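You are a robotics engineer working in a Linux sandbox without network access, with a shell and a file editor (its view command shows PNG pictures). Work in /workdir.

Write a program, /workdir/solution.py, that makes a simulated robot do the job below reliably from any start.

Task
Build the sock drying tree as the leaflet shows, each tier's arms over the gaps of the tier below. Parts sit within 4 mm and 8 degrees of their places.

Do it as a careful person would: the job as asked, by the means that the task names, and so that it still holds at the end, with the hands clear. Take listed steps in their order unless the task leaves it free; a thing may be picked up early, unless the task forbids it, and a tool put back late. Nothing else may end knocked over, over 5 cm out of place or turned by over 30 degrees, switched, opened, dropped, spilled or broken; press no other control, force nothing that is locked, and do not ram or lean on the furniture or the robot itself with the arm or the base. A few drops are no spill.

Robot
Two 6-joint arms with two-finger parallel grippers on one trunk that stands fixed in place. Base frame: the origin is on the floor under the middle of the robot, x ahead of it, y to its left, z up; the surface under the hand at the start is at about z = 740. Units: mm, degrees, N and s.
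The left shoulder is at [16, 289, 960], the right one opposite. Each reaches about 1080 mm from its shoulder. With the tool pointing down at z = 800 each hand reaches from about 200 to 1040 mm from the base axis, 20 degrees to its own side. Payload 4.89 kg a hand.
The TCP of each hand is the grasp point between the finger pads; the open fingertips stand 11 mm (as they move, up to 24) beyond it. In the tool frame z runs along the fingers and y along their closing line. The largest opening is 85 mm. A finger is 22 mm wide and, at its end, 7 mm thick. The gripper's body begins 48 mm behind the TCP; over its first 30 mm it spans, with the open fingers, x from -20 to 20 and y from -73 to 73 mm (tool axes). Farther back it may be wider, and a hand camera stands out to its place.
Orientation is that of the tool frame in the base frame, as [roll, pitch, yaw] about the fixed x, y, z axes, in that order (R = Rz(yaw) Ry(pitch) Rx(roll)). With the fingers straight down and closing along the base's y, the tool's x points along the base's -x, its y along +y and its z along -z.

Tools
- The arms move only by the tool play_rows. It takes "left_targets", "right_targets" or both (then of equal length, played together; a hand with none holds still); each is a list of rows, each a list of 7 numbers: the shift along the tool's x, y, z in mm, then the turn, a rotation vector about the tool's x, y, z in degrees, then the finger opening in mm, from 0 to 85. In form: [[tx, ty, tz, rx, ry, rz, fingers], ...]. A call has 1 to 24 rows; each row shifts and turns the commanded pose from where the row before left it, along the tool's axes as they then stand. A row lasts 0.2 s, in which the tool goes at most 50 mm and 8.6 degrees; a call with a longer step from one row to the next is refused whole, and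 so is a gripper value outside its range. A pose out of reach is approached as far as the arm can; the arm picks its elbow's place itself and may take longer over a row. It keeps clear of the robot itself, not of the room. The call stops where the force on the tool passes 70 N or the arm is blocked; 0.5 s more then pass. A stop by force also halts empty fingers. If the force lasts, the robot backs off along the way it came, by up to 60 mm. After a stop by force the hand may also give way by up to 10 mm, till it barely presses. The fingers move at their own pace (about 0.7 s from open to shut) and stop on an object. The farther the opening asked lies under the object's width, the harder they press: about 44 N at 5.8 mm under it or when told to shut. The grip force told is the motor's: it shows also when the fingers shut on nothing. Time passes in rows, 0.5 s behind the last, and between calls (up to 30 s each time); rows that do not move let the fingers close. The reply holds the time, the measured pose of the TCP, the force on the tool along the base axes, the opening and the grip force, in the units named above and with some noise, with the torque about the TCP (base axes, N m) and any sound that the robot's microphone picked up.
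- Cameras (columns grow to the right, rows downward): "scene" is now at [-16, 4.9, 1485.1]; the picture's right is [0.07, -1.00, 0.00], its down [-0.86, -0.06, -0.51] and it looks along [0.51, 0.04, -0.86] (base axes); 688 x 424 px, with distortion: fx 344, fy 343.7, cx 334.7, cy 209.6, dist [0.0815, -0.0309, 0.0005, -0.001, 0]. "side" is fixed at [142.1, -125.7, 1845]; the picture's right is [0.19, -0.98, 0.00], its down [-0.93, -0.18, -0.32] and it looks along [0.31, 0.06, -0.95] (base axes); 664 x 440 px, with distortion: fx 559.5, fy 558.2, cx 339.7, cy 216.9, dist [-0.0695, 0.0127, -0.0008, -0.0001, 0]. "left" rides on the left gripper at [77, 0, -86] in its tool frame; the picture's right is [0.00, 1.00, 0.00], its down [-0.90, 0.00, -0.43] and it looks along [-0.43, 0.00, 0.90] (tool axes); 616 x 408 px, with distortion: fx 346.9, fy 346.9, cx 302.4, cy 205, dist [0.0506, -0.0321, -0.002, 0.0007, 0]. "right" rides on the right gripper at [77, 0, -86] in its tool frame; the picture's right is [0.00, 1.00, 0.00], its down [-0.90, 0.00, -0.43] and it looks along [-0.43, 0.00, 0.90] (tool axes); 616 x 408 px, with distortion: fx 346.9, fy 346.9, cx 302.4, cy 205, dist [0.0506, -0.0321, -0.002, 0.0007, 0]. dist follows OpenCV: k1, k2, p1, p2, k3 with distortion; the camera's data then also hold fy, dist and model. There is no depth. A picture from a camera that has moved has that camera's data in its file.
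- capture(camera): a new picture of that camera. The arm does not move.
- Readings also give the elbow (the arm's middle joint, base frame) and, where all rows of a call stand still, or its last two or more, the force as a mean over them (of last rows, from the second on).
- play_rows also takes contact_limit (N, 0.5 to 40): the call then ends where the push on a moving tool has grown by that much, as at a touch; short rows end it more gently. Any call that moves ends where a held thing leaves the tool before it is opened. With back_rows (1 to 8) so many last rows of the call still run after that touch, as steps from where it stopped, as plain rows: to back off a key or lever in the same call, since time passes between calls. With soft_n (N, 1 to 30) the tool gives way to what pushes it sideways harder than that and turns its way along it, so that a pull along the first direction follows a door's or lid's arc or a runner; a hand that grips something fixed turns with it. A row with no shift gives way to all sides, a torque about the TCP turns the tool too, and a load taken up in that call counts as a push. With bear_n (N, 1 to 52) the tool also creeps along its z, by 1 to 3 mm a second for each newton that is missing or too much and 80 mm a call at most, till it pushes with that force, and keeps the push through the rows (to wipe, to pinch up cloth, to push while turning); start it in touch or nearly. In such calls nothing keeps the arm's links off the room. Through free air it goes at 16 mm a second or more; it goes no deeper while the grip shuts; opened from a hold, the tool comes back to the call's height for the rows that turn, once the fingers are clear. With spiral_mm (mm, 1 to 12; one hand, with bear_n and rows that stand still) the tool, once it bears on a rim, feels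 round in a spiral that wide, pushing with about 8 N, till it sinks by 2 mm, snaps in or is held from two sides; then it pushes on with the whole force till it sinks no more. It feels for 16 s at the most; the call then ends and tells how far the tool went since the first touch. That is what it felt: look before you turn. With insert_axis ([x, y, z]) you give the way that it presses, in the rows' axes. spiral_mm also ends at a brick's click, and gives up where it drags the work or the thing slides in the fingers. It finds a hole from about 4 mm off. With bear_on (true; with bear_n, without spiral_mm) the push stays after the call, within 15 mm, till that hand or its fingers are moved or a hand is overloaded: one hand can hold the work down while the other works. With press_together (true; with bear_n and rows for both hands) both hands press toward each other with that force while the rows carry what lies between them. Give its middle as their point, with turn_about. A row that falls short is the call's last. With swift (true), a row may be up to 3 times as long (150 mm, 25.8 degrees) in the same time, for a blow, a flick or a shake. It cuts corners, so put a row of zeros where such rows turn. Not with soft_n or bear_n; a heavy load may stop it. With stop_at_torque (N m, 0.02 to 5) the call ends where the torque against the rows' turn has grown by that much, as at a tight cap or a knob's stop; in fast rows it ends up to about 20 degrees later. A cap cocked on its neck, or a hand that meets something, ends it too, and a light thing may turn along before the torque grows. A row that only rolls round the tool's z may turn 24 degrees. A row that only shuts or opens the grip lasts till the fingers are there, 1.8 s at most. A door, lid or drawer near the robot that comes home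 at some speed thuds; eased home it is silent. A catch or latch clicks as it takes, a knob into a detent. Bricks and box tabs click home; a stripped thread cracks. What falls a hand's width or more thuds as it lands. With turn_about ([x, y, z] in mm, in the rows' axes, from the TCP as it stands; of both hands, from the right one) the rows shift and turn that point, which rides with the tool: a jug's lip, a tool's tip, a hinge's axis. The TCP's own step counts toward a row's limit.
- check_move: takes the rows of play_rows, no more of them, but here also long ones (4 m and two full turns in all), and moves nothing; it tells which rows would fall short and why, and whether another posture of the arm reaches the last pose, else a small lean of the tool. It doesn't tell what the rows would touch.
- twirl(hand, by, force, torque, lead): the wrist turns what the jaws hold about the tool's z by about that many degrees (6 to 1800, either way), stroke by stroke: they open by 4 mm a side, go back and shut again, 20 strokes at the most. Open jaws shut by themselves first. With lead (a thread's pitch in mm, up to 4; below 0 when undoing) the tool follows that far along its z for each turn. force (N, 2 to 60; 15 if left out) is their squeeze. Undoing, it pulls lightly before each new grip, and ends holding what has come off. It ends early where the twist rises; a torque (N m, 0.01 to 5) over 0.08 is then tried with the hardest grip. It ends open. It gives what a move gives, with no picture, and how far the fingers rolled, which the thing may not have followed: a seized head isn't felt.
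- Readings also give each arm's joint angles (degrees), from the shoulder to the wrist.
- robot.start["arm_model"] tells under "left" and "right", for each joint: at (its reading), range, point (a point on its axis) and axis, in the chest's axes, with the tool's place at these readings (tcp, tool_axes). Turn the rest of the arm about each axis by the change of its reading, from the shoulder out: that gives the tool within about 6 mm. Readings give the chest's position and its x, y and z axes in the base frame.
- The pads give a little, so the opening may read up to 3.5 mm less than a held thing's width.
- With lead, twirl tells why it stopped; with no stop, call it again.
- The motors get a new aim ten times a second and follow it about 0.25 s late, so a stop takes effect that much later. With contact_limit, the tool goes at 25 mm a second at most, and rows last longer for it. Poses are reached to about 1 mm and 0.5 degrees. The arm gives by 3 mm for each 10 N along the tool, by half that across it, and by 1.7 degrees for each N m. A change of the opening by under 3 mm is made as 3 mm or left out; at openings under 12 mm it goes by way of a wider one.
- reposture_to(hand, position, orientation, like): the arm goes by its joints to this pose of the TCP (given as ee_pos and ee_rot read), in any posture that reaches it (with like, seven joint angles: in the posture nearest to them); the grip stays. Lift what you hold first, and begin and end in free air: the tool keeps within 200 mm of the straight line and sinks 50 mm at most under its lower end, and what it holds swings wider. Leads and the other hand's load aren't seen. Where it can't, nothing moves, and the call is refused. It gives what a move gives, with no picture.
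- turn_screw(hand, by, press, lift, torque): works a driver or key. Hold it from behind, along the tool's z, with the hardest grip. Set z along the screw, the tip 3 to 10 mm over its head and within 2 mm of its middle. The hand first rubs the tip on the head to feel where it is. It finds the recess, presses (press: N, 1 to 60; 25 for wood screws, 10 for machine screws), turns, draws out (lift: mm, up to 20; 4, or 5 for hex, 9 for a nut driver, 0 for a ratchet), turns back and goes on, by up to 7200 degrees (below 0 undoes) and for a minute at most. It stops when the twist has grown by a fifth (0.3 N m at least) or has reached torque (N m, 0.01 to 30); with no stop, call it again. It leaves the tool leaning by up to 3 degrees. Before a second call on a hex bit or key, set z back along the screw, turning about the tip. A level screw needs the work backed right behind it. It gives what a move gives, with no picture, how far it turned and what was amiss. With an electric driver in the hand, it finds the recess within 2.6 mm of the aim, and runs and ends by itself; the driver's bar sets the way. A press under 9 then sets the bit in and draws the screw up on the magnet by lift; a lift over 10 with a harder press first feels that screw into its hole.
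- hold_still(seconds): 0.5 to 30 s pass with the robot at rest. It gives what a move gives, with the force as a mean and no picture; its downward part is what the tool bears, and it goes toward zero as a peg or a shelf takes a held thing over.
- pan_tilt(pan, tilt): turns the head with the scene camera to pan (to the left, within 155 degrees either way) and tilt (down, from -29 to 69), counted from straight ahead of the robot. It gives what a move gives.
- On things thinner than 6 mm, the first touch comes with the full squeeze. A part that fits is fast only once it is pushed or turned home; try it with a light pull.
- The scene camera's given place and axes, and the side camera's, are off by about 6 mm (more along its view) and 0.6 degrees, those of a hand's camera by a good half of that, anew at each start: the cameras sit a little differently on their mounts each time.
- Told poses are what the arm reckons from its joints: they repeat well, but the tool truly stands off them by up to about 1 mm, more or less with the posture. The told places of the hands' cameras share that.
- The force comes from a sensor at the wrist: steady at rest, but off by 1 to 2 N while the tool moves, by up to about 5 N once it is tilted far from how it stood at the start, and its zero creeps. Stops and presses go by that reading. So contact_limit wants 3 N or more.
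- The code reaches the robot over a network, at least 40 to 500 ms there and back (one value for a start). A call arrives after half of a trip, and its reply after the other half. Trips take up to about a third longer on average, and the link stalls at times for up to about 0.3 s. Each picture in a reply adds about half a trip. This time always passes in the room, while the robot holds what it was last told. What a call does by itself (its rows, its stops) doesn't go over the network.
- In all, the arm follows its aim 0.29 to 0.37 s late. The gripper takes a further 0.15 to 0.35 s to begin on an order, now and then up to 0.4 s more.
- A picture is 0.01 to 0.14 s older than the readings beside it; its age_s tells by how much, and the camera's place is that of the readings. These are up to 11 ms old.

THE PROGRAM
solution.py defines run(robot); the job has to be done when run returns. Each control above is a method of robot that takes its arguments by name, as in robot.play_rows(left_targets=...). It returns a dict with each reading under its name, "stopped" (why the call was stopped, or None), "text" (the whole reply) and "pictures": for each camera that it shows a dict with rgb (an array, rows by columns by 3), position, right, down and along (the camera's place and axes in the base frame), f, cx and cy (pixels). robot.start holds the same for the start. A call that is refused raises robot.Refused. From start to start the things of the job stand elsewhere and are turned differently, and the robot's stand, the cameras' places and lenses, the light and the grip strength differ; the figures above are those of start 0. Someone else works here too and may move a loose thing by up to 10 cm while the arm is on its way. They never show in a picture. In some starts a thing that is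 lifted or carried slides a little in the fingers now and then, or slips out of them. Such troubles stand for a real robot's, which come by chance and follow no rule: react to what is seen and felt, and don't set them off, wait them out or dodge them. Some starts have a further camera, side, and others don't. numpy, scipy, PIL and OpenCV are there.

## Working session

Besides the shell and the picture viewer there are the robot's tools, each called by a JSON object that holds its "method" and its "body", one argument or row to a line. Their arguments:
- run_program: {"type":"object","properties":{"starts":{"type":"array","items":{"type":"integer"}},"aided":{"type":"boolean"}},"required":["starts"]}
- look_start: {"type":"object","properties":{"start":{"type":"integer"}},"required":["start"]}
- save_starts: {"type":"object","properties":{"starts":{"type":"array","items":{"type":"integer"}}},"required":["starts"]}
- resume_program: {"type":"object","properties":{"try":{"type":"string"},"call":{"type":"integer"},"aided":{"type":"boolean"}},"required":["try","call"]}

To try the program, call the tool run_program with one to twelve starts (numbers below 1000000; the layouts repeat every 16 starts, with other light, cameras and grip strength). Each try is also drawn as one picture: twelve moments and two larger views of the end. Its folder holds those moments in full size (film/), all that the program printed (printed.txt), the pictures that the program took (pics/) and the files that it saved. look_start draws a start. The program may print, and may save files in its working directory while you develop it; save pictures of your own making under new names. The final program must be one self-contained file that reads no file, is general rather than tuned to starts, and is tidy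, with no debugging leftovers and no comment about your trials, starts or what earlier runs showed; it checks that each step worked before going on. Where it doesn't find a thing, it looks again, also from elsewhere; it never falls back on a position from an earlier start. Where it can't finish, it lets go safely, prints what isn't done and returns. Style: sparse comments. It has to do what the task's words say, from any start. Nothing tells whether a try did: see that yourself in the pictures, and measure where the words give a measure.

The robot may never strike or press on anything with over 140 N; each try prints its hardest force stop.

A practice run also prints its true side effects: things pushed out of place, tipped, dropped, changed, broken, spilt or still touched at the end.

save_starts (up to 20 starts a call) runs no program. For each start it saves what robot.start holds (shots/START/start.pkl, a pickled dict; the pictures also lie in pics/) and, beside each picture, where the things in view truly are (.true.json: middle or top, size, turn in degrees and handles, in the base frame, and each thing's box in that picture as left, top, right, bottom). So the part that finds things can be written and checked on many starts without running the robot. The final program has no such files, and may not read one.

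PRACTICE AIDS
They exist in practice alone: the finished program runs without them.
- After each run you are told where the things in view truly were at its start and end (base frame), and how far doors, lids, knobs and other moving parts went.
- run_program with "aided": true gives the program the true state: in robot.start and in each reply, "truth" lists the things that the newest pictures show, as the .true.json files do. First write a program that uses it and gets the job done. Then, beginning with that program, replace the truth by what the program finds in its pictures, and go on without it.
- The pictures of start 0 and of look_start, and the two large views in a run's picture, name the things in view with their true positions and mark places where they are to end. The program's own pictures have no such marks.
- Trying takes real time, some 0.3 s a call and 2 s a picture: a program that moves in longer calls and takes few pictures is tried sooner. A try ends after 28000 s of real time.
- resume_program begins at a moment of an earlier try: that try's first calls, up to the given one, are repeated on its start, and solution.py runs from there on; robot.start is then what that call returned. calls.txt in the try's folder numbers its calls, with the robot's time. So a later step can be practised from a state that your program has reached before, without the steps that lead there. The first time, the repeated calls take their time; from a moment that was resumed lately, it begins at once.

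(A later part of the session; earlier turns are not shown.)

```bash
cd /workdir/dev; cat d_task.py
```

```text
# ---------------------------------------------------------------- the job

STEPS = [(STEM, None), (ARM, 0), (ARM, 1), (ARM, 2)] * 3 + [(FINIAL, None)]
DEPTH = {STEM: 18.0, ARM: 24.0, FINIAL: 12.0}
THICKNESS = {STEM: 28.0, ARM: 12.0, FINIAL: 30.0}
OPENING = {STEM: 42.0, ARM: 21.0, FINIAL: 44.0}
GRIP_BACK = {STEM: 14.0, ARM: 15.0, FINIAL: 8.0}
UPRIGHT_SLANTS = (0, 12, 22, 35, 47, 60, 72, 135)
SLANTS = {STEM: UPRIGHT_SLANTS, ARM: (45, 55, 65, 78, 90, 110), FINIAL: UPRIGHT_SLANTS}
CALIBRATION_VIEWS = [(0, 75, 270), (-55, 62, 185), (30, 65, 175), (110, 62, 185), (70, 35, 230)]
STAND_OFF = 16.0
POKES = [(0, 0), (0, 0), (-2, 0), (2, 0), (0, 1.8), (0, -1.8), (-4, 0), (4, 0)]
ATTEMPTS = 10


class Job:
    def __init__(self, robot):
        self.robot = robot
        self.hands = self.left, self.right = Hand(robot, 'left'), Hand(robot, 'right')
        self.table = 740.0
        self.scene_shift = np.zeros(3)
        self.keep_out = []
        self.tree = []
        self.loose = {STEM: [], ARM: [], FINIAL: []}
        self.vacant = {STEM: [], ARM: [], FINIAL: []}
        self.lost_at = None
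        self.at_socket = None
        self.setbacks = 0

    @property
    def finder(self):
        return Finder(self.table, self.tree)

    @property
    def foot(self):
        return self.tree[0][1][:3, 3]

    def hands_for(self, point):
        """Both hands, the nearer one first."""
        return self.hands if point[1] > self.foot[1] else self.hands[::-1]

    def other(self, hand):
        return self.right if hand is self.left else self.left

    def whim(self, size):
        """Shakes up a choice once the first choices have failed."""
        return size * min(self.setbacks, 3) * RANDOM.normal()

    # ------------------------------------------------------------ moving about

    def standing(self):
        return self.tree + self.keep_out + [(shape, T) for shape, poses in self.loose.items() for T in poses]

    def touches(self, body, path, margin, obstacles):
        for T in path:
            points = apply(T, body)
            if points[:, 2].min() < self.table + margin:
                return True
            for shape, at in obstacles:
                near = points[np.linalg.norm(points - at[:3, 3], axis=1) < shape.size + margin]
                if len(near) and shape.contains(apply(inverse(at), near), margin).any():
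                    return True
        return False

    def blocked(self, hand, path, margin):
        body = gripper(hand.opening).surface(np.clip(margin, 3, 10))
        if hand.load:
            body = np.r_[body, apply(hand.load.grip, hand.load.shape.edges[::20, 0])]
        return self.touches(body, path, margin, self.standing() + self.other(hand).solids())

    def route(self, hand, goal, then=()):
        """A clear way up, across and down to the goal, from where the hand can go on to `then`."""
        if any(hand.solve(T) is None for T in (goal, *then)):
            return None
        start = hand.aim
        low = max(start[2, 3], goal[2, 3])
        for height in (None, *(low + np.arange(0, 260, 35))):
            A, B = (start, goal) if height is None else (raised(T, height - T[2, 3]) for T in (start, goal))
            if hand.solve(B) is None:
                continue
            across = hand.swing(A, B)
            if self.blocked(hand, across, 22.0):
                continue
            path = line(start, A, 25) + across + line(B, goal, 20)
            if self.blocked(hand, line(B, goal, 15), 2.0):
                return None
            return path if hand.can_follow(path + list(then)) else None
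        return None

    def travel(self, hand, goals):
        """Goes to the first of the goals that can be reached; tells whether there was one."""
        for goal in goals:
            path = self.route(hand, goal)
            if path:
                hand.follow(path)
                return True
        return False

    def park(self, hand):
        spots = [frame((x, y * hand.side, self.table + 290), -Z, -X) for x, y in ((470, 320), (520, 280), (520, 380))]
        if distance(hand.pose, spots[0]) > 5 and not self.travel(hand, spots):
            raise Trouble(f'the {hand.name} hand has no clear way back')

    def back_off(self, hand, height=75.0):
        way, start = upward(hand.pose), hand.pose
        hand.aim = start
        hand.follow(line(start, shifted(start, 30 * way), 10)
                    + line(shifted(start, 30 * way), shifted(start, height * way), 20))

    def viewpoint(self, hand, target, azimuth, elevation, reach):
        back = np.cos(np.radians(elevation)) * heading(azimuth) + np.sin(np.radians(elevation)) * Z
        return frame(target + reach * back, -back, heading(azimuth - 90)) @ inverse(hand.lens)

    def overlook(self, hand, target, reach, asides=(0, 60, -60), elevations=(72, 89)):
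        """A picture of the target from the first viewpoint that can be reached, or None."""
        hand.opening = 85.0
        aim = 180 + self.whim(6)
        goals = [self.viewpoint(hand, target, aim - hand.side * aside, elevation, reach + farther)
                 for farther in (0, 40, 80, 160) for aside in asides for elevation in elevations]
        return self.look(hand) if self.travel(hand, goals) else None

    # ------------------------------------------------------------ finding the foot and the tree

    def look(self, hand):
        screens = [(gripper(h.width), h.pose) for h in self.hands]
        return View(self.robot.capture(camera=hand.name)['pictures'][hand.name], hand.mount, hand.balance, screens)

    def look_round(self):
        for hand in self.hands:
            self.park(hand)
        view = View(self.robot.capture(camera='scene')['pictures']['scene'])
        view.pose = pose(self.scene_shift) @ view.pose
        return view

    def fit_foot(self, view):
        for T in spot_foot(view, self.table)[:2]:
            above = [(shape, pose((T - self.tree[0][1])[:3, 3]) @ P) for shape, P in self.tree[1:]]
            guess = search([view], Guess(FOOT, T, (4, 4, 4, 0.2, 0.2, 1)), above)
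            guess = Guess(FOOT, guess.pose, (3, 3, 0.5 if self.tree[1:] else 3, 0.2, 0.2, 0.1))
            refine([view], [guess], above)
            if guess.fit > GOOD_FIT:
                trials = [Guess(SOCKET, guess.pose @ turn(Z, a), (0.4, 0.4, 0.4, 0.1, 0.1, 8)) for a in range(0, 60, 15)]
                for trial in trials:
                    refine([view], [trial], above, reaches=(2, 2, 1.5, 1.5))
                return max(trials, key=lambda g: g.fit).pose
        return None

    def find_foot(self, hand, scene):
        spots = [T[:3, 3] for _, T in self.tree[:1]]
        spots += [T[:3, 3] for T in spot_foot(scene, self.table) if T[0, 3] < 700 and abs(T[1, 3]) < 400]
        spots += [np.array([x, y, self.table]) for y in (0, 150, -150) for x in (420, 560)]
        height = self.tree[-1][1][2, 3] - self.table + 30 if self.tree[1:] else 0
        for spot in spots:
            view = self.overlook(hand, spot + height * Z, 270)
            foot = self.fit_foot(view) if view else None
            if foot is not None:
                return foot, view
        raise Trouble('the foot is not to be seen')

    def calibrate(self, hand, foot):
        """Finds how the hand's camera sits, and where the foot is, from several views of the foot."""
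        views = []
        for aside, elevation, reach in CALIBRATION_VIEWS:
            view = self.overlook(hand, foot[:3, 3], reach, (aside, aside + 15, aside - 15),
                                 (elevation, elevation + 12, elevation + 24))
            if view is None:
                continue
            views.append(view)
            seen = self.fit_foot(view)
            if seen is None or distance(seen, foot) > (20 if len(views) < 3 else 6):
                raise Trouble('the foot is not where it was')
            if len(views) == 1:
                foot = raised(seen, self.table + HUB_HEIGHT - seen[2, 3])
                hand.mount = hand.mount @ pose((foot[:3, 3] - seen[:3, 3]) @ views[0].pose[:3, :3])
            for view in views:
                view.pose = view.told @ hand.mount
            guess = Guess(FOOT, foot, (8, 8, 4, 0.05, 0.05, 4))
            hand.mount = hand.mount @ refine(views, [guess], slack=(0.5, 0.06), mount_slack=(3.5, 0.4),
                                             reaches=(12, 8, 5, 3, 2, 1.5, 1.5))
            foot = guess.pose
        if len(views) < 3 or guess.fit < GOOD_FIT:
            raise Trouble('the views of the foot are too few or disagree')
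        dish = apply(foot, [55 * heading(a) - 28 * Z for a in range(0, 360, 10)])
        white = np.median(sample(views[0].rgb, views[0].pixels(dish)), 0)
        hand.balance = hand.balance * white.mean() / white
        return foot

    def prepare(self):
        self.tree = []
        for hand in self.hands:
            hand.mount = np.eye(4)
        scene = self.look_round()
        foot, _ = self.find_foot(self.right, scene)
        self.right.wall = table_edge(scene, self.table, foot[:3, 3]) + 25
        self.keep_out = [(LEAFLET, spot_leaflet(scene, self.table, foot[:3, 3]))]
        for hand in (self.right, self.left):
            foot = self.calibrate(hand, foot)
            self.park(hand)
        self.table = foot[2, 3] - HUB_HEIGHT
        for T in spot_foot(scene, self.table):
            if distance(T, foot) < 35:
                error = (foot - T)[:3, 3] * (1, 1, 0)
                self.scene_shift += error
                self.keep_out = [(shape, shifted(at, error)) for shape, at in self.keep_out]
        self.tree = [(FOOT, foot)]

    def top(self):
        """Index of the tree's topmost stem, or of the foot."""
        return max(i for i, (shape, _) in enumerate(self.tree) if shape in (FOOT, STEM))

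    def fit_top(self, views, extra=()):
        index = self.top()
        shape, T = self.tree[index]
        around = self.tree[:index] + self.tree[index + 1:] + list(extra)
        base = Guess(shape, T, (1, 1, 0.7, 0.4, 0.4, 1.5))
        refine(views, [base], around)
        if base.fit < GOOD_FIT:
            base = search(views, Guess(shape, T, (3, 3, 0.7, 0.7, 0.7, 5)), around)
            refine(views, [base], around)
        if base.fit < GOOD_FIT:
            raise Trouble('the tree is not where it was')
        return base.pose

    def locate_tree(self, hand):
        """Finds the tree afresh, in case it was moved."""
        seen, view = self.find_foot(hand, self.look_round())
        shape, T = self.tree[self.top()]
        if shape is STEM:
            centred = shifted(T, (seen - T)[:3, 3] * (1, 1, 0))
            trials = [search([view], Guess(STEM, centred @ turn(Z, a), (1.5, 1.5, 0.5, 0.3, 0.3, 8)), count=600)
                      for a in range(-30, 31, 15)]
            for trial in trials:
                refine([view], [trial])
            seen = max(trials, key=lambda g: g.fit).pose
        angle = wrap(bearing(seen[:3, 0]) - bearing(T[:3, 0]), 120 if shape is STEM else 60)
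        if np.linalg.norm((seen - T)[:2, 3]) > 3 or abs(angle) > 4:
            motion = pose((*seen[:2, 3], 0)) @ turn(Z, angle) @ pose((*-T[:2, 3], 0))
            self.tree = [(shape, motion @ P) for shape, P in self.tree]

    # ------------------------------------------------------------ finding loose parts

    def inspect(self, shape, spot):
        """The loose parts of this shape about the spot, from two views."""
        hand = self.hands_for(spot)[0]
        self.park(self.other(hand))
        first = self.overlook(hand, spot, 310)
        marks = self.finder.marks(first, shape, (spot[:2] - 230, spot[:2] + 230)) if first else []
        second = self.overlook(hand, spot, 290, (110, 75, -70, 150), (68, 78)) if marks else None
        return self.finder.parts([first, second], shape, marks) if second else []

    def likely_spots(self, shape):
        """Where to look: under a slip, where the head camera shows such parts, then all over the table."""
        marks = [T[:3, 3] for T in self.finder.marks(self.look_round(), shape)]
        marks = [p for p in marks if 110 < np.linalg.norm((p - self.foot)[:2]) < 560 and p[0] < self.foot[0] + 220]
        groups = [[q for q in marks if np.linalg.norm(p - q) < 170] for p in marks]
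        places = [] if self.lost_at is None else [np.r_[self.lost_at[:2], self.table + 15]]
        places += [np.mean(group, 0) for group in sorted(groups, key=len, reverse=True)]
        places += [self.foot + (x, y, -20) for y in (0, 170, -170, 340, -340) for x in (-120, 0, 120)]
        spots = []
        for p in places:
            if all(np.linalg.norm(p - q) > 70 for q in spots):
                spots.append(p)
        return spots

    def find(self, shape):
        """Renews the list of loose parts of this shape: strays first, then the stored ones."""
        order = -1 if shape is ARM else 1
        for spot in self.likely_spots(shape):
            found = self.inspect(shape, spot)
            if found:
                found.sort(key=lambda T: (self.finder.stored(shape, T) is not None, order * T[0, 3]))
                self.loose[shape] = found
                return
        raise Trouble(f'no loose {shape.name} is to be seen')

    # ------------------------------------------------------------ picking up

    def grasps(self, hand, shape, T):
        """Tool poses that hold the part with the fingers off its support, best first."""
        axis, point = T[:3, 2], apply(T, HOLD_AT[shape] * Z)
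        away = unit((point - hand.hinges[0]) * (1, 1, 0))
        if abs(axis[2]) > 0.9:
            radials = [T[:3, :3] @ heading(a) for a in range(0, 360, 60 if shape is STEM else 30)]
        else:
            radials = [rotation(axis * roll) @ unit(Z - axis[2] * axis) for roll in (0, 9, -9, 18, -18)]
        floor = lowest(shape, T) - (0 if self.finder.stored(shape, T) is None else 8)
        fingers = gripper(OPENING[shape]).corners()
        options = []
        for slant in SLANTS[shape]:
            c, s = np.cos(np.radians(slant)), np.sin(np.radians(slant))
            for radial, flip in ((r, f) for r in radials for f in (1, -1)[:1 + bool(slant)]):
                back = c * axis + s * radial
                tool = frame(point + GRIP_BACK[shape] * back, -back, flip * (c * radial - s * axis))
                lack = max(0.0, floor + 1.5 - apply(tool, fingers)[:, 2].min()) / max(back[2], 0.1)
                if back[2] < 0.55 or GRIP_BACK[shape] + lack > 24.5:
                    continue
                cost = slant + 70 * abs(tool[2, 1]) + 5 * lack + self.whim(6)
                cost += 0.08 * angle_between(tool[:3, 0], -away) if axis[2] > 0.9 else 16 * (flip < 0)
                options.append((cost, shifted(tool, lack * back)))
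        return [tool for _, tool in sorted(options, key=lambda option: option[0])]

    def way_out(self, T):
        in_socket = T[2, 3] > self.table + 30 and np.linalg.norm(T[:2, 3] - self.foot[:2]) < 55 and T[2, 2] > 0.5
        return T[:3, 2] if in_socket else Z
< truncated lines 307-320 >
... in self.hands_for(part[:3, 3]):
                    for grasp in self.grasps(hand, shape, part):
                        if not self.can_grasp(hand, shape, part, grasp):
                            continue
                        load = Load(shape, part, grasp, THICKNESS[shape])
                        berth = next(self.berths(hand, step, load, 16) if direct else self.lay_bys(hand, load), None)
                        if berth is not None:
                            yield hand, part, grasp, berth if direct else None

    def pick(self, hand, shape, part, grasp):
        others = [T for T in self.loose[shape] if T is not part]
        self.loose[shape] = []
        seen = self.finder.again(self.look(hand), shape, part)
        if seen is None:
            raise Trouble(f'the {shape.name} is not where it was')
        grasp = seen @ inverse(part) @ grasp
        way = upward(grasp)
        hand.follow(line(hand.aim, shifted(grasp, 50 * way), 15)
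                    + line(shifted(grasp, 50 * way), shifted(grasp, 26 * way), 12))
        if hand.play(line(hand.aim, grasp, 3) + [grasp], contact_limit=8):
            if distance(hand.pose, grasp) > 5:
                self.back_off(hand, 50)
                raise Trouble(f'the fingers met something beside the {shape.name}')
            hand.play([shifted(hand.aim, way)] * 2)
        hand.grip(0.0)
        if abs(hand.width - THICKNESS[shape]) > 3.5:
            hand.grip(OPENING[shape])
            self.back_off(hand, 50)
            raise Trouble(f'the fingers missed the {shape.name}')
        hand.load = Load(shape, seen, hand.pose, hand.width)
        self.loose[shape] = others
        if self.finder.stored(shape, seen) is not None:
            self.vacant[shape].append(seen)
        out = shifted(hand.aim, 26 * self.way_out(seen))
        hand.follow(line(hand.aim, out, 6) + line(out, raised(out, 44), 20))

    def lay_bys(self, hand, load):
        """Tool poses just over a place to put the part down: an emptied place of its rack or cups or,
        for a part that stood on its head, where it was but on its side."""
        shape, source = load.shape, load.source
        places = self.vacant[shape][::-1]
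        if source[2, 2] < -0.9:
            lying = [pose(middle(shape, source)) @ turn(Z, a) @ turn(Y, 90) @ pose(-MIDDLE[shape] * Z)
                     for a in range(0, 360, 60)]
            places = [raised(T, lowest(shape, source) - lowest(shape, T @ turn(Z, 60))) for T in lying]
        body = gripper(OPENING[shape]).surface(3)
        tools = [T @ turn(Z, a) @ inverse(load.grip) for T in places for a in range(0, 360, 10)]
        tools = [T for T in tools if T[2, 2] < -0.5 and abs(T[2, 1]) < 0.3]
        for tool in sorted(tools, key=lambda T: abs(T[2, 1]).round(1)):
            over = raised(tool, 30)
            if max(hand.bend(tool), hand.bend(over)) < 157 and not self.touches(body, [tool], 1, self.standing()):
                yield over

    def lay_back(self, hand):
        shape = hand.load.shape
        if not self.travel(hand, self.lay_bys(hand, hand.load)):
            raise Trouble(f'there is no place to put the {shape.name} down')
        self.set_down(hand, 33)

    def set_down(self, hand, depth):
        hand.play(line(hand.aim, raised(hand.aim, -depth), 2.5), contact_limit=5)
        self.loose[hand.load.shape] = []
        self.lost_at = hand.pose[:3, 3]
        self.let_go(hand, OPENING[hand.load.shape])

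    def let_go(self, hand, opening):
        hand.load = None
        hand.grip(opening)
        self.back_off(hand)

    # ------------------------------------------------------------ fitting

    def seats(self, step):
        """The poses that the step's part may take on the tree."""
        shape, tube = step
        base, T = self.tree[self.top()]
        if shape is ARM:
            return [T @ TUBES[tube] @ turn(Z, a) for a in range(0, 360, 5)]
        top = T if base is FOOT else T @ pose(STEM_PITCH * Z)
        turns = range(0, 360, 60) if base is FOOT else range(60, 360, 120) if shape is STEM else range(0, 360, 10)
        return [top @ turn(Z, a) for a in turns]

    def holding(self, step, load, out):
        """Tool poses that hold the part `out` mm before its place."""
        return [T @ pose(out * Z) @ inverse(load.grip) for T in self.seats(step)]

    def berths(self, hand, step, load, roll, like=None):
        """Tool poses before the socket from which the part can go in, with the fingers' closing line
        at most `roll` degrees off the level."""
        out = DEPTH[load.shape] + STAND_OFF
        like = frame(Z, -Z, -X) if like is None else like
        body = gripper(THICKNESS[load.shape] + 16).surface(3)
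        pairs = [(ready, home) for ready, home in zip(self.holding(step, load, out), self.holding(step, load, 0))
                 if abs(ready[2, 1]) < np.sin(np.radians(roll)) and ready[2, 2] < -0.25]
        for ready, home in sorted(pairs, key=lambda p: angle_between(p[0][:3, 2], -Z) + 0.05 * twist(p[0], like)):
            path = [ready, home, shifted(home, 75 * upward(home))]
            if all(hand.bend(T) < 159 for T in path) and not self.touches(body, path, 4, self.tree + self.keep_out):
                yield ready

    def watch(self, hand, step, berth=None):
        """Puts the hand's camera where it sees the socket past the tree's arms, and a slide of the part
        between the fingers that are to be at `berth`."""
        socket = self.seats(step)[0]
        mouth, axis = socket[:3, 3], socket[:3, 2]
        centre = (np.r_[self.foot[:2], mouth[2]] + mouth) / 2 + 10 * Z
        slide = np.cross(np.cross(axis, X + 2 * Z) if berth is None else berth[:3, 1], axis)
        worker = [] if berth is None else [(gripper(30), berth), (gripper(30), raised(berth, 80))]
        hand.opening = 85.0
        body = gripper(hand.opening).surface(10)
        options = []
        for azimuth in range(60, 151, 10):
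            for elevation, reach in ((20, 290), (32, 290), (20, 335), (20, 380)):
                tool = self.viewpoint(hand, centre, hand.side * azimuth, elevation, reach)
                sight = unit((tool @ hand.lens)[:3, 3] - mouth)
                ray = mouth + 14 * axis + np.outer(np.arange(25, 160, 5), sight)
                hidden = any(shape.contains(apply(inverse(T), ray), 9).any() for shape, T in self.tree if shape is ARM)
                shows = abs(unit(np.cross(axis, sight)) @ unit(slide))
                merit = min(shows, 0.9) * 290 / reach - 0.3 * hidden - 0.002 * abs(azimuth - 105) - 0.004 * elevation + self.whim(0.08)
                options.append((merit, tool))
        options.sort(key=lambda option: -option[0])
        if not self.travel(hand, (tool for _, tool in options if not self.touches(body, [tool], 35, worker))):
            raise Trouble(f'the {hand.name} camera has no view of the socket')

    def fit_at_tree(self, hands, make_guess):
        """Fits the top of the tree, and a part at it, to the pictures of the hands."""
        views = [self.look(hand) for hand in hands]
        index, first = self.top(), make_guess()
        shape, T = self.tree[index][0], self.fit_top(views, [(first.shape, first.pose)])
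        self.tree[index] = (shape, T)
        trials = []
        for part in (make_guess(), search(views, make_guess(), self.tree)):
            trials.append((part, Guess(shape, T, (1, 1, 0.7, 0.4, 0.4, 1.5))))
            refine(views, trials[-1], self.tree[:index] + self.tree[index + 1:])
        part, base = max(trials, key=lambda pair: pair[0].fit)
        self.tree[index] = (shape, base.pose)
        return part

    def measure(self, hand):
        """Finds how the part sits in the fingers now."""
        load = hand.load
        T = hand.pose @ load.grip
        about = pose(apply(T, HOLD_AT[load.shape] * Z), hand.pose[:3, :3])
        for play in (5, 12):
            spread = (play, 0.6, play, 0.8, 1.5 * play, 5 if load.shape is STEM else 0.8)
            held = self.fit_at_tree(self.hands, lambda: Guess(load.shape, T, spread, about))
            if held.fit > GOOD_FIT - 0.08:
                load.grip = inverse(hand.pose) @ held.pose
                return
        raise Trouble(f'the held {load.shape.name} is not to be seen')

    def carry(self, hand, step, like):
        self.fit_top([self.look(self.other(hand))])
        for ready in self.berths(hand, step, hand.load, 35, like):
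            path = self.route(hand, ready, [ready @ hand.load.grip @ pose(-40 * Z) @ inverse(hand.load.grip)])
            if path:
                hand.follow(path)
                return
        raise Trouble('the socket is out of reach')

    def before_socket(self, hand, step, out):
        return min(self.holding(step, hand.load, out), key=lambda T: twist(T, hand.pose))

    def line_up(self, hand, step):
        for _ in range(4):
            self.measure(hand)
            ready = self.before_socket(hand, step, DEPTH[step[0]] + STAND_OFF)
            if distance(ready, hand.pose) < 4 and twist(ready, hand.pose) < 4:
                return
            if hand.solve(ready) is None or twist(ready, hand.pose) > 15:
                self.carry(hand, step, hand.pose)
            else:
                hand.move(ready, 10)
        raise Trouble(f'the {step[0].name} does not stay put in the fingers')

    def insert(self, hand, step):
        """Pushes the part in gently; where it meets the rim, tries again a little to one side."""
        depth = DEPTH[step[0]]
        for aside in POKES:
            self.line_up(hand, step)
            socket = self.seats(step)[0]
            near, home = (shifted(self.before_socket(hand, step, out), socket[:3, :2] @ aside) for out in (depth + 4, -0.7))
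            for limit in (6, 10):
                way = (line(hand.aim, near, 4) + line(near, home, 1.6)) if limit == 6 else line(hand.aim, home, 1)
                hand.play(way + [home] * 2, contact_limit=limit)
                hand.check_load()
                short = apply(inverse(socket), (hand.pose @ hand.load.grip)[:3, 3])[2]
                if not 2.0 < short < depth - 6:
                    break
            if short < 5:
                return
            hand.aim = hand.pose
            hand.move(shifted(hand.pose, (depth + STAND_OFF - short) * socket[:3, 2]), 5)
        raise Trouble(f'the {step[0].name} does not go in')

    def confirm(self, step, spread):
        """Looks whether the part that was left at the socket sits in its place; if so, it joins the tree."""
        def place():
            return min(self.seats(step), key=lambda T: twist(T, self.at_socket))

        part = self.fit_at_tree(self.hands, lambda: Guess(step[0], place(), spread, place()))
        error = inverse(place()) @ part.pose
        if part.fit > GOOD_FIT and np.linalg.norm(error[:3, 3]) < 3 and angle_between(error[:3, 2], Z) < 6:
            self.tree.append((step[0], part.pose))
            self.at_socket = None
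        return part

    # ------------------------------------------------------------ steps

    def fetch(self, step):
        """Takes a loose part, with the other hand's camera on the socket."""
        shape = step[0]
        if not self.loose[shape]:
            self.find(shape)
        for hand, part, grasp, berth in self.plans(step):
            hand.opening = OPENING[shape]
            path = self.route(hand, shifted(grasp, 60 * upward(grasp)), [grasp])
            if path:
                hand.follow(path)
                self.watch(self.other(hand), step, berth)
                self.pick(hand, shape, part, grasp)
                return hand, berth
        self.loose[shape] = []
        raise Trouble(f'the {shape.name} is out of reach')

    def add(self, step):
        shape = step[0]
        hand = next((hand for hand in self.hands if hand.load), None)
        if hand is None and self.at_socket is not None:
            for hand in self.hands:
                self.watch(hand, step)
            part = self.confirm(step, (3, 3, 8, 6, 6, 12))
            if self.at_socket is None:
                return
            self.at_socket = None
            if part.fit > GOOD_FIT + 0.07:
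                self.loose[shape].insert(0, part.pose)
            hand = None
        if hand is None:
            hand, berth = self.fetch(step)
        else:
            berth = next(self.berths(hand, step, hand.load, 35), None) if hand.load.tries < 2 else None
            if berth is not None:
                self.watch(self.other(hand), step, berth)
        if berth is None:
            self.lay_back(hand)
            raise Trouble(f'the {shape.name} needs another grip')
        hand.load.tries += 1
        try:
            self.carry(hand, step, berth)
            self.insert(hand, step)
        finally:
            part = hand.pose @ hand.load.grip
            self.at_socket = part if distance(part, self.seats(step)[0]) < 120 else None
        self.let_go(hand, THICKNESS[shape] + 16)
        self.confirm(step, (0.5, 0.5, 4, 1.5, 1.5, 2))
        if self.at_socket is not None:
            raise Trouble(f'the {shape.name} does not seem to sit in its place')

    def recover(self):
        """Takes stock after a step went wrong, and brings the hands back out of the way."""
        for hand in self.hands:
            hand.refresh()
            if hand.load and hand.is_empty():
                self.lost_at = hand.pose[:3, 3]
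                self.loose[hand.load.shape] = []
                hand.load = None
                hand.grip(30.0)
                self.back_off(hand, 40)
        if self.tree:
            self.locate_tree(self.left if self.right.load else self.right)

    def persist(self, action, *arguments):
        for attempt in range(ATTEMPTS):
            self.setbacks = attempt
            try:
                if attempt:
                    self.recover()
                return action(*arguments)
            except Trouble as trouble:
                print(f'Setback: {trouble}.')
        raise Trouble('too many setbacks')

    def withdraw(self, hand):
        """Puts down what the hand may still hold and takes it out of the way."""
        if hand.load:
            with suppress(Trouble):
                self.lay_back(hand)
        if hand.load:
            with suppress(Trouble):
                self.travel(hand, [raised(hand.load.source, 40) @ inverse(hand.load.grip)])
            self.set_down(hand, hand.aim[2, 3] - self.table)
        self.park(hand)


def run(robot):
    job = Job(robot)
    try:
        job.persist(job.prepare)
        for step in STEPS:
            job.persist(job.add, step)
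            job.lost_at = None
        print('The tree is built.')
    except Trouble as trouble:
        missing = [shape.name for shape, _ in STEPS[len(job.tree[1:]):]]
        print(f'Stopped after {trouble}. Not fitted: {", ".join(missing)}.')
    for hand in job.hands:
        try:
            job.withdraw(hand)
        except Trouble as trouble:
            print(f'Not cleared away: {trouble}.')
```

```bash
cd /workdir/dev; sed -n 300,325p d_task.py; cat dbg.py; cat rev.py; cat build.sh
```

```text
                cost += 0.08 * angle_between(tool[:3, 0], -away) if axis[2] > 0.9 else 16 * (flip < 0)
                options.append((cost, shifted(tool, lack * back)))
        return [tool for _, tool in sorted(options, key=lambda option: option[0])]

    def way_out(self, T):
        in_socket = T[2, 3] > self.table + 30 and np.linalg.norm(T[:2, 3] - self.foot[:2]) < 55 and T[2, 2] > 0.5
        return T[:3, 2] if in_socket else Z

    def can_grasp(self, hand, shape, part, grasp):
        down = [shifted(grasp, height * upward(grasp)) for height in (60, 40, 25, 15, 7, 0)]
        if any(hand.bend(T) > 157 for T in (grasp, down[0], raised(grasp, 120), raised(grasp, 180))):
            return False
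        return not self.touches(gripper(OPENING[shape]).surface(3), down, 0.5, self.standing())

    def plans(self, step):
        """Hand, part, grasp and the tool pose before the socket. Last come grasps that only serve to
        lay a stray part back."""
        shape = step[0]
        for direct in (True, False):
            for part in list(self.loose[shape]):
                for hand in self.hands_for(part[:3, 3]):
                    for grasp in self.grasps(hand, shape, part):
                        if not self.can_grasp(hand, shape, part, grasp):
                            continue
                        load = Load(shape, part, grasp, THICKNESS[shape])
                        berth = next(self.berths(hand, step, load, 16) if direct else self.lay_bys(hand, load), None)


# ================================================================ DEV ONLY
import pickle as _pk, time as _tm
np.set_printoptions(precision=2, suppress=True, linewidth=200)
_LOG = []
_F = open('log.txt', 'w')
_print = print
def print(*a, **k):
    _print(*a, file=_F, flush=True)
    if not str(a[0]).startswith(('  ', '>')): _print(*a, '@%d' % _STATE['calls'])
_STATE = {'t': 0, 'calls': 0}
_refine, _run = refine, run


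_confirm = Job.confirm
def _conf(self, step, spread):
    seats = self.seats(step); part = _confirm(self, step, spread); e = inverse(min(seats, key=lambda T: twist(T, part.pose))) @ part.pose
    print('   seat', step[0].name, '%.2f' % part.fit, e[:3, 3].round(1), round(angle_between(e[:3, 2], Z), 1)); return part
Job.confirm = _conf


def refine(views, guesses, standing=(), **kw):
    import sys
    before = [g.pose for g in guesses]
    out = _refine(views, guesses, standing, **kw)
    who = sys._getframe(1).f_code.co_name
    _LOG.append(dict(who=who, t=_STATE['t'], kw=kw, standing=[(s.name, T) for s, T in standing],
                     views=[dict(told=v.told, pose=v.pose, fitted=v.fitted, screens=[(b.boxes, T) for b, T in v.screens], balance=v.bal, sig=v.sig) for v in views],
                     guesses=[dict(name=g.shape.name, pose=g.pose, before=b, prior=g.prior, about=g.about, spread=g.spread, fit=g.fit, support=g.support) for g, b in zip(guesses, before)]))
    print('   fit#%d %s' % (len(_LOG) - 1, who), ' | '.join('%s %.2f/%d %s d%s' % (g.shape.name, g.fit, g.support, g.pose[:3, 3].round(1).tolist(), g.drift().round(1).tolist()) for g in guesses),
          ('mount %s %s' % (out[:3, 3], rotvec(out[:3, :3]))) if 'mount_slack' in kw else '')
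    return out


_vinit = View.__init__
def _view_init(self, picture, mount=np.eye(4), balance=(1, 1, 1), screens=()):
    _vinit(self, picture, mount, balance, screens); self.bal = balance; self.sig = int(picture['rgb'][::7, ::11].astype(int).sum())
View.__init__ = _view_init


def _trace(cls, name):
    f = getattr(cls, name)
    def g(self, *a, **k):
        def s(x):
            if isinstance(x, tuple): return '/'.join(s(y) for y in x)
            return getattr(x, 'name', None) or (str(x) if isinstance(x, (int, float, str)) else '.')
        print('>', name, *[s(x) for x in a], 't=%.0f call=%d cpu=%.0f' % (_STATE['t'], _STATE['calls'], _tm.process_time()))
        try:
            return f(self, *a, **k)
        except Trouble as e:
            print('  !!', name, e); raise
    setattr(cls, name, g)


for _n in _TRACED.split():
    if hasattr(Job, _n): _trace(Job, _n)
_play = Hand.play
def _hplay(self, path, **o):
    goal = path[-1]
    r = _play(self, path, **o)
    print('   play', self.name[0], len(path), o or '', self.pose[:3, 3], 'e', (self.pose[:3, 3] - goal[:3, 3]).round(1), '%.1f' % twist(self.pose, goal), 'F', self.force.round(1), 'w', self.width, r or '')
    return r
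Hand.play = _hplay


class _Robot:
    def __init__(self, r): self._r = r; self.start = r.start; self.Refused = r.Refused
    def __getattr__(self, n):
        f = getattr(self._r, n)
        def g(**k):
            _STATE['calls'] += 1
            r = f(**k)
            _STATE['t'] = r.get('time_s', _STATE['t'])
            if n == 'check_move' and 'short' in r['text']: print('   check:', r['text'][:230])
            extra = [l for l in r['text'].split('\n') if n != 'check_move' and n != 'capture' and not l.startswith(('left_', 'right_', 'chest', 'head', 'time', 'left joints', 'right joints'))]
            if extra: print('   extra:', extra)
            return r
        return g


def run(robot):
    try:
        _run(_Robot(robot))
    finally:
        _pk.dump(_LOG, open('fits.pkl', 'wb'))
        print('END t=%.0f calls=%d cpu=%.0f' % (_STATE['t'], _STATE['calls'], _tm.process_time()))
"""rev.py RUN fit# ... : overlays of logged fits -> /tmp/v.png"""
from tools import *
import os
SH={s.name:s for s in (FOOT,STEM,ARM,FINIAL,CUP,SOCKET)}
def rundir(r): a,_,b=str(r).partition('/'); return sorted(glob.glob('/workdir/runs/%03d_start%s'%(int(a),b or '*')))[0]
_c={}
def load(r):
    if r not in _c:
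        D=rundir(r); L=pickle.load(open(D+'/fits.pkl','rb'))
        P=[(f[:-5]+'.png',json.load(open(f))) for f in sorted(glob.glob(D+'/pics/*.json')) if not f.endswith('true.json')]
        _c[r]=(L,[(f,d) for f,d in P if 'position' in d])
    return _c[r]
def views_of(r,n):
    L,P=load(r); e=L[n]; out=[]
    for v in e['views']:
        c=[(f,d) for f,d in P if np.allclose(d['position'],v['told'][:3,3],atol=.02)]
        if 'sig' in v and len(c)>1: c=[min(c,key=lambda x:abs(int(cv2.imread(x[0])[::7,::11].astype(int).sum())-v['sig']))]
        w=View(pic(c[0][0]),balance=v['balance'],screens=[(Boxes(b),T) for b,T in v['screens']]); w.pose=v['pose']; w.fitted=v['fitted']; w.file=c[0][0]
        out.append(w)
    return e,out
if __name__=='__main__':
    ims=[]; out=int(os.environ.get('S',480))
    for a in sys.argv[2:]:
        e,V=views_of(sys.argv[1],int(a))
        for v in V:
            ims.append(overlay(v,[(SH[g['name']],g['pose']) for g in e['guesses']],[(SH[n],T) for n,T in e['standing']],half=float(os.environ['H']) if 'H' in os.environ else None,out=out,
              label='#%s %s '%(a,os.path.basename(v.file))+' '.join('%.2f'%g['fit'] for g in e['guesses'])))
    grid(ims,min(len(ims),int(os.environ.get('C',2))))
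#!/bin/bash
# build.sh [final] [extra file]
cd /workdir/dev
cat a_vision.py b_find.py c_motion.py d_task.py > ../solution.py
if [ "$1" != final ]; then
  echo "_TRACED='prepare calibrate find_foot find inspect pick watch carry insert let_go lay_back confirm add recover locate_tree'" >> ../solution.py
  cat dbg.py $1 >> ../solution.py
fi
python3 -c "import ast;ast.parse(open('/workdir/solution.py').read())"
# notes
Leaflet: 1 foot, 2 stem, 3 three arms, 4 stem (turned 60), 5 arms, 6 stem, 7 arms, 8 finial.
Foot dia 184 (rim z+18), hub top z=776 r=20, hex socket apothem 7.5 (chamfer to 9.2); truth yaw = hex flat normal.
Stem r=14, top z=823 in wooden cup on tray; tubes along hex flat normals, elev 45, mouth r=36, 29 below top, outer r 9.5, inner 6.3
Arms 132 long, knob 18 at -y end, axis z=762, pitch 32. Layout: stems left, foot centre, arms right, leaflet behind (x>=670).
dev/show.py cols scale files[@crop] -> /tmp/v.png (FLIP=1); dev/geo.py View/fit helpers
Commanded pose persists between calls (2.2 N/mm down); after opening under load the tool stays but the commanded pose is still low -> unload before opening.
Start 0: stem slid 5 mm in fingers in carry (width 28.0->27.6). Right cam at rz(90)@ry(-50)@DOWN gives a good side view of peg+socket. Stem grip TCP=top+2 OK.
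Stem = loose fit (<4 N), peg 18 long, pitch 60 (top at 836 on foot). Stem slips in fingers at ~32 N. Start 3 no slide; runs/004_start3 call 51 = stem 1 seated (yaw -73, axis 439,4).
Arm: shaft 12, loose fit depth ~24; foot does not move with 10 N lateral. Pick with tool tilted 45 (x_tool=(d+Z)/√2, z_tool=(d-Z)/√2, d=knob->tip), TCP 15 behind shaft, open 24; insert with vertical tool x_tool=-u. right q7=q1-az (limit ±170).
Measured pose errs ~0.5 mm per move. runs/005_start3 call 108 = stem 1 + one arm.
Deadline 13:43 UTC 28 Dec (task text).
```

```bash
cd /workdir/runs; head -c 3500 017_start35/log.txt; ls 017_start35; ls 017_start35/pics | head -30
```

```text
> prepare t=0 call=0 cpu=1
   play l 8  [ 470.1  319.3 1029.7] e [ 0.1 -0.7 -0.3] 0.2 F [-0.4  0.4 -0.1] w 85.3 
   play r 9  [ 469.7 -319.9 1029.6] e [-0.3  0.1 -0.4] 0.1 F [-0.6  0.4 -0.1] w 85.3 
> find_foot right . t=7 call=5 cpu=1
   play r 13  [421.7  10.1 936.8] e [-0.4  0.5  0.2] 0.2 F [ 0.3  0.8 -0.1] w 85.3 
   fit#0 fit_foot foot 0.88/232 [439.2, 5.2, 775.7] d[0.2, -0.2, -0.2, 0.0, -0.1, -0.0] 
   fit#1 fit_foot socket 0.93/67 [439.2, 5.2, 775.9] d[-0.0, 0.0, 0.1, -0.0, -0.0, -10.2] 
   fit#2 fit_foot socket 0.61/67 [439.2, 5.3, 775.8] d[0.0, 0.1, 0.0, 0.0, -0.0, -9.0] 
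   fit#3 fit_foot socket 0.90/67 [439.2, 5.2, 775.8] d[-0.0, 0.0, 0.1, -0.0, -0.0, 13.1] 
   fit#4 fit_foot socket 0.93/67 [439.2, 5.2, 775.8] d[-0.0, 0.0, 0.1, -0.0, -0.0, 1.0] 
> calibrate right . t=12 call=8 cpu=2
   play r 4  [428.1   5.3 937.6] e [-0.6  0.5  0.4] 0.2 F [-0.   0.4 -0.2] w 85.3 
   fit#5 fit_foot foot 0.88/232 [439.3, 5.5, 776.1] d[0.2, -0.2, -0.2, 0.0, -0.1, -0.0] 
   fit#6 fit_foot socket 0.94/67 [439.3, 5.6, 776.2] d[-0.0, 0.0, 0.1, 0.0, -0.0, -11.7] 
   fit#7 fit_foot socket 0.52/67 [439.3, 5.5, 776.1] d[-0.1, -0.1, -0.0, -0.0, -0.0, 5.0] 
   fit#8 fit_foot socket 0.94/67 [439.3, 5.5, 776.1] d[-0.0, 0.0, 0.1, 0.0, -0.0, 13.5] 
   fit#9 fit_foot socket 0.93/67 [439.3, 5.6, 776.2] d[-0.0, 0.0, 0.1, 0.0, -0.0, 1.0] 
   fit#10 calibrate foot 0.92/232 [439.1, 5.6, 775.8] d[-0.2, 0.0, -0.2, -0.0, -0.0, -1.4] mount [-0.01  0.08 -0.12] [ 0.07  0.01 -0.01]
   play r 11  [435.3  11.7 856.1] e [0.4 1.  0.4] 0.2 F [-0.   0.1  0.2] w 85.3 
   fit#11 fit_foot foot 0.83/242 [439.4, 4.4, 776.2] d[-0.1, -0.2, 0.2, 0.0, -0.2, -0.0] 
   fit#12 fit_foot socket 0.71/67 [439.4, 4.4, 776.3] d[0.0, 0.1, 0.1, -0.0, -0.0, -11.1] 
   fit#13 fit_foot socket 0.39/67 [439.4, 4.3, 776.3] d[0.0, -0.1, 0.1, -0.0, -0.0, 0.2] 
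   fit#14 fit_foot socket 0.69/67 [439.3, 4.4, 776.3] d[-0.1, 0.1, 0.1, -0.0, -0.0, 10.3] 
   fit#15 fit_foot socket 0.69/67 [439.4, 4.4, 776.3] d[-0.0, 0.1, 0.1, -0.0, -0.0, 1.9] 
   fit#16 calibrate foot 0.89/474 [438.1, 4.5, 776.1] d[-0.9, -1.1, 0.2, -0.0, 0.0, -0.3] mount [-0.95 -0.48 -0.27] [ 0.09 -0.02  0.02]
   play r 15  [439.8   5.4 847.9] e [-0.1  0.3  0.8] 0.3 F [-0.2  0.1  0.2] w 85.3 
   fit#17 fit_foot foot 0.80/227 [438.5, 4.3, 776.0] d[0.3, -0.2, -0.1, 0.0, 0.0, -0.0] 
   fit#18 fit_foot socket 0.97/67 [438.4, 4.3, 776.2] d[-0.1, -0.0, 0.2, 0.0, -0.0, -12.7] 
   fit#19 fit_foot socket 0.33/67 [438.6, 4.3, 776.0] d[0.1, -0.0, 0.0, -0.0, 0.0, 0.7] 
   fit#20 fit_foot socket 0.96/67 [438.4, 4.3, 776.2] d[-0.1, -0.0, 0.2, 0.0, -0.0, 15.1] 
   fit#21 fit_foot socket 0.97/67 [438.4, 4.3, 776.2] d[-0.1, -0.0, 0.2, 0.0, -0.0, 1.3] 
   fit#22 calibrate foot 0.89/701 [438.4, 4.6, 776.5] d[0.3, 0.1, 0.4, -0.0, 0.0, -0.0] mount [ 0.43  0.13 -0.3 ] [-0.04 -0.05 -0.01]
   play r 15  [440.7  -1.  857.5] e [-0.3  0.4  1.2] 0.1 F [-0.1  0.2 -0.3] w 85.3 
   fit#23 fit_foot foot 0.82/242 [438.5, 4.7, 776.2] d[0.4, -0.2, -0.2, 0.1, 0.1, -0.0] 
   fit#24 fit_foot socket 0.98/67 [438.5, 4.7, 776.3] d[0.0, -0.0, 0.1, 0.0, 0.0, -12.0] 
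   fit#25 fit_foot socket 0.45/67 [438.6, 4.8, 776.2] d[0.1, 0.1, 0.0, -0.0, 0.0, -5.4] 
   fit#26 fit_foot socket 0.98/67 [438.5, 4.7, 776.3] d[0.0, -0.0, 0.1, 0.0, 0.0, 17.0] 
   fit#27 fit_foot socket 0.98/67 [438.5, 4.7, 776.3] d[0.0, -0.0, 0.1, 0.0, 0.0, 2.6] 
   fit#28 calibrate foot 0.89/944 [438.4, 4.7, 776.8] d[0.1, 0.1, 0.3, -0.0, 0.0, 0.5] mount [ 0.18  0.2  -0.29] [ 0.01 -0.03 -0.08]
   play r 11  [412.1 -69.2 8calls.txt
film
film.png
fits.pkl
log.txt
pics
printed.txt
solution.py
000_left.json
000_left.png
000_right.json
000_right.png
000_scene.json
000_scene.png
000_side.json
000_side.png
006_scene.json
006_scene.png
009_right.json
009_right.png
013_right.json
013_right.png
017_right.json
017_right.png
021_right.json
021_right.png
025_right.json
025_right.png
029_right.json
029_right.png
036_left.json
036_left.png
040_left.json
040_left.png
046_scene.json
046_scene.png
049_right.json
049_right.png
```

```bash
cd /workdir/runs; grep -v socket 017_start35/log.txt | sed -n 17,75p | cut -c1-190
```

```text
   play r 15  [440.7  -1.  857.5] e [-0.3  0.4  1.2] 0.1 F [-0.1  0.2 -0.3] w 85.3 
   fit#23 fit_foot foot 0.82/242 [438.5, 4.7, 776.2] d[0.4, -0.2, -0.2, 0.1, 0.1, -0.0] 
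   fit#28 calibrate foot 0.89/944 [438.4, 4.7, 776.8] d[0.1, 0.1, 0.3, -0.0, 0.0, 0.5] mount [ 0.18  0.2  -0.29] [ 0.01 -0.03 -0.08]
   play r 11  [412.1 -69.2 871.5] e [0.3 0.5 0.7] 0.2 F [-1.  -1.1 -0.4] w 85.3 
   fit#29 fit_foot foot 0.76/217 [438.6, 5.0, 776.4] d[0.0, -0.2, -0.0, 0.0, -0.0, -0.0] 
   fit#34 calibrate foot 0.88/1163 [438.5, 4.7, 777.1] d[0.0, 0.0, 0.2, -0.0, 0.0, 0.1] mount [ 0.2   0.19 -0.26] [ 0.01 -0.05  0.12]
   play r 15  [ 469.7 -319.9 1030.8] e [-0.3  0.1  0.8] 0.3 F [-0.1  0.2 -0. ] w 85.3 
> calibrate left . t=46 call=25 cpu=8
   play l 13  [427.3   5.1 938.4] e [-0.3  0.2 -0.2] 0.1 F [-0.1 -0.1 -0.6] w 85.3 
   fit#35 fit_foot foot 0.89/232 [439.0, 5.9, 776.5] d[-0.6, -0.1, 1.9, -0.0, -0.2, -0.0] 
   fit#40 calibrate foot 0.93/232 [438.5, 5.8, 775.9] d[-0.5, -0.1, -0.1, 0.0, -0.0, -2.4] mount [ 0.02  0.12 -0.07] [ 0.16 -0.01 -0.03]
   play l 11  [434.7   0.5 856.1] e [0.4 0.4 0.3] 0.2 F [ 0.  -0.1  0. ] w 85.3 
  !! calibrate the foot is not where it was
  !! prepare the foot is not where it was
Setback: the foot is not where it was.
> recover t=56 call=31 cpu=9
> prepare t=60 call=33 cpu=9
   play l 15  [ 471.   320.1 1029.9] e [ 1.   0.1 -0.1] 0.1 F [-0.5  0.6 -0.2] w 85.3 
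> find_foot right . t=64 call=36 cpu=9
   play r 13  [422.2  12.1 937.5] e [-0.   0.3  0.9] 0.2 F [ 0.   1.  -0.3] w 85.3 
   fit#41 fit_foot foot 0.89/232 [439.1, 5.2, 776.1] d[0.4, -0.2, -1.4, -0.0, -0.2, -0.0] 
> calibrate right . t=70 call=39 cpu=10
   play r 5  [429.    5.1 938.3] e [0.4 0.4 0.8] 0.3 F [ 0.   0.5 -0.6] w 85.3 
   fit#46 fit_foot foot 0.87/232 [439.3, 5.6, 776.1] d[0.5, -0.3, -1.7, 0.1, -0.1, -0.0] 
   fit#51 calibrate foot 0.91/232 [439.1, 5.4, 775.9] d[-0.2, -0.2, -0.1, 0.0, -0.0, -1.9] mount [ 0.03  0.06 -0.08] [ 0.07 -0.05 -0.03]
   play r 11  [435.2  10.8 856.9] e [0.6 0.5 1.2] 0.2 F [-0.1  0.4  0. ] w 85.3 
   fit#52 fit_foot foot 0.83/242 [439.4, 4.6, 776.1] d[0.2, -0.2, -0.4, -0.1, -0.1, -0.0] 
   fit#57 calibrate foot 0.89/474 [438.3, 4.6, 776.1] d[-0.8, -0.9, 0.2, -0.0, 0.0, -0.9] mount [-0.79 -0.51 -0.31] [ 0.05 -0.01  0.04]
   play r 15  [440.4   5.7 848. ] e [0.3 0.6 0.9] 0.2 F [-0.2  0.2  0. ] w 85.3 
   fit#58 fit_foot foot 0.78/227 [438.7, 4.2, 775.8] d[0.4, -0.1, -0.5, 0.0, -0.0, -0.0] 
   fit#63 calibrate foot 0.90/702 [438.7, 4.6, 776.4] d[0.3, 0.0, 0.3, -0.0, 0.0, -0.1] mount [ 0.44  0.3  -0.23] [-0.02 -0.06  0.01]
   play r 15  [441.4  -1.  857.9] e [0.4 0.5 1.7] 0.3 F [-0.3  0.3 -0.3] w 85.3 
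   play r 2  [441.6  -1.7 855.8] e [ 0.6 -0.2 -0.4] 0.4 F [-0.1  0.3 -0.3] w 85.3 
   fit#64 fit_foot foot 0.80/241 [438.7, 5.4, 776.4] d[0.4, -0.1, -0.4, -0.0, 0.1, -0.0] 
   fit#69 calibrate foot 0.89/941 [438.6, 4.9, 777.0] d[-0.1, 0.3, 0.7, -0.0, 0.0, 0.3] mount [ 0.34  0.17 -0.58] [ 0.02 -0.03 -0.04]
   play r 11  [407.6 -67.9 871.2] e [-0.1 -0.2  0.2] 0.5 F [-1.1 -1.  -0.3] w 85.3 
   fit#70 fit_foot foot 0.76/216 [438.5, 5.0, 776.6] d[0.1, -0.0, -0.5, 0.0, 0.0, -0.0] 
   fit#75 calibrate foot 0.88/1161 [438.6, 4.9, 776.9] d[-0.0, 0.0, -0.1, -0.0, 0.0, -0.4] mount [0.21 0.03 0.02] [ 0.01 -0.06  0.14]
   play r 15  [ 469.1 -320.  1030.7] e [-0.9  0.   0.7] 0.2 F [-0.3 -0.3  0.1] w 85.3 
> calibrate left . t=107 call=57 cpu=16
   play l 13  [427.6   3.8 937.8] e [-0.1  0.  -0.7] 0.3 F [ 0.  -0.4 -0.6] w 85.3 
   fit#76 fit_foot foot 0.87/232 [438.9, 5.5, 776.6] d[-0.7, -0.3, 2.1, 0.0, -0.2, -0.0] 
   fit#81 calibrate foot 0.93/232 [438.5, 5.8, 775.9] d[-0.4, 0.2, -0.1, -0.0, -0.0, -1.2] mount [-0.05  0.09 -0.07] [0.13 0.06 0.01]
   play l 11  [435.    0.1 855.7] e [ 0.3  0.3 -0.1] 0.3 F [-0.1 -0.1 -0.1] w 85.3 
  !! calibrate the foot is not where it was
  !! prepare the foot is not where it was
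Setback: the foot is not where it was.
> recover t=117 call=63 cpu=17
> prepare t=120 call=65 cpu=17
   play l 15  [ 470.5  319.8 1029.1] e [ 0.5 -0.2 -0.9] 0.3 F [-0.4  0.6 -0.3] w 85.3 
> find_foot right . t=125 call=68 cpu=17
   play r 13  [423.3   3.6 936.8] e [0.1 0.  0.2] 0.3 F [ 0.2  1.4 -0.2] w 85.3 
   fit#82 fit_foot foot 0.89/232 [438.8, 5.7, 776.0] d[0.5, -0.2, -1.5, 0.1, -0.1, -0.0] 
> calibrate right . t=130 call=71 cpu=18
   play r 5  [430.1   0.3 937.8] e [ 0.4 -0.2  0.4] 0.5 F [ 0.1  0.6 -0. ] w 85.3 
   fit#87 fit_foot foot 0.88/232 [438.8, 5.9, 775.8] d[0.6, -0.2, -1.6, 0.1, 0.0, -0.0] 
   fit#92 calibrate foot 0.88/232 [439.1, 5.5, 776.0] d[0.3, -0.3, 0.0, 0.0, 0.0, -0.6] mount [ 0.08 -0.02  0.01] [-0.01 -0.11 -0.04]
   play r 15  [434.5  10.1 855.7] e [ 0.3  0.2 -0.2] 0.3 F [-0.1  0.4  0.2] w 85.3 
   fit#93 fit_foot foot 0.83/242 [439.2, 4.6, 776.2] d[0.1, -0.3, -0.4, -0.0, -0.1, -0.0] 
```

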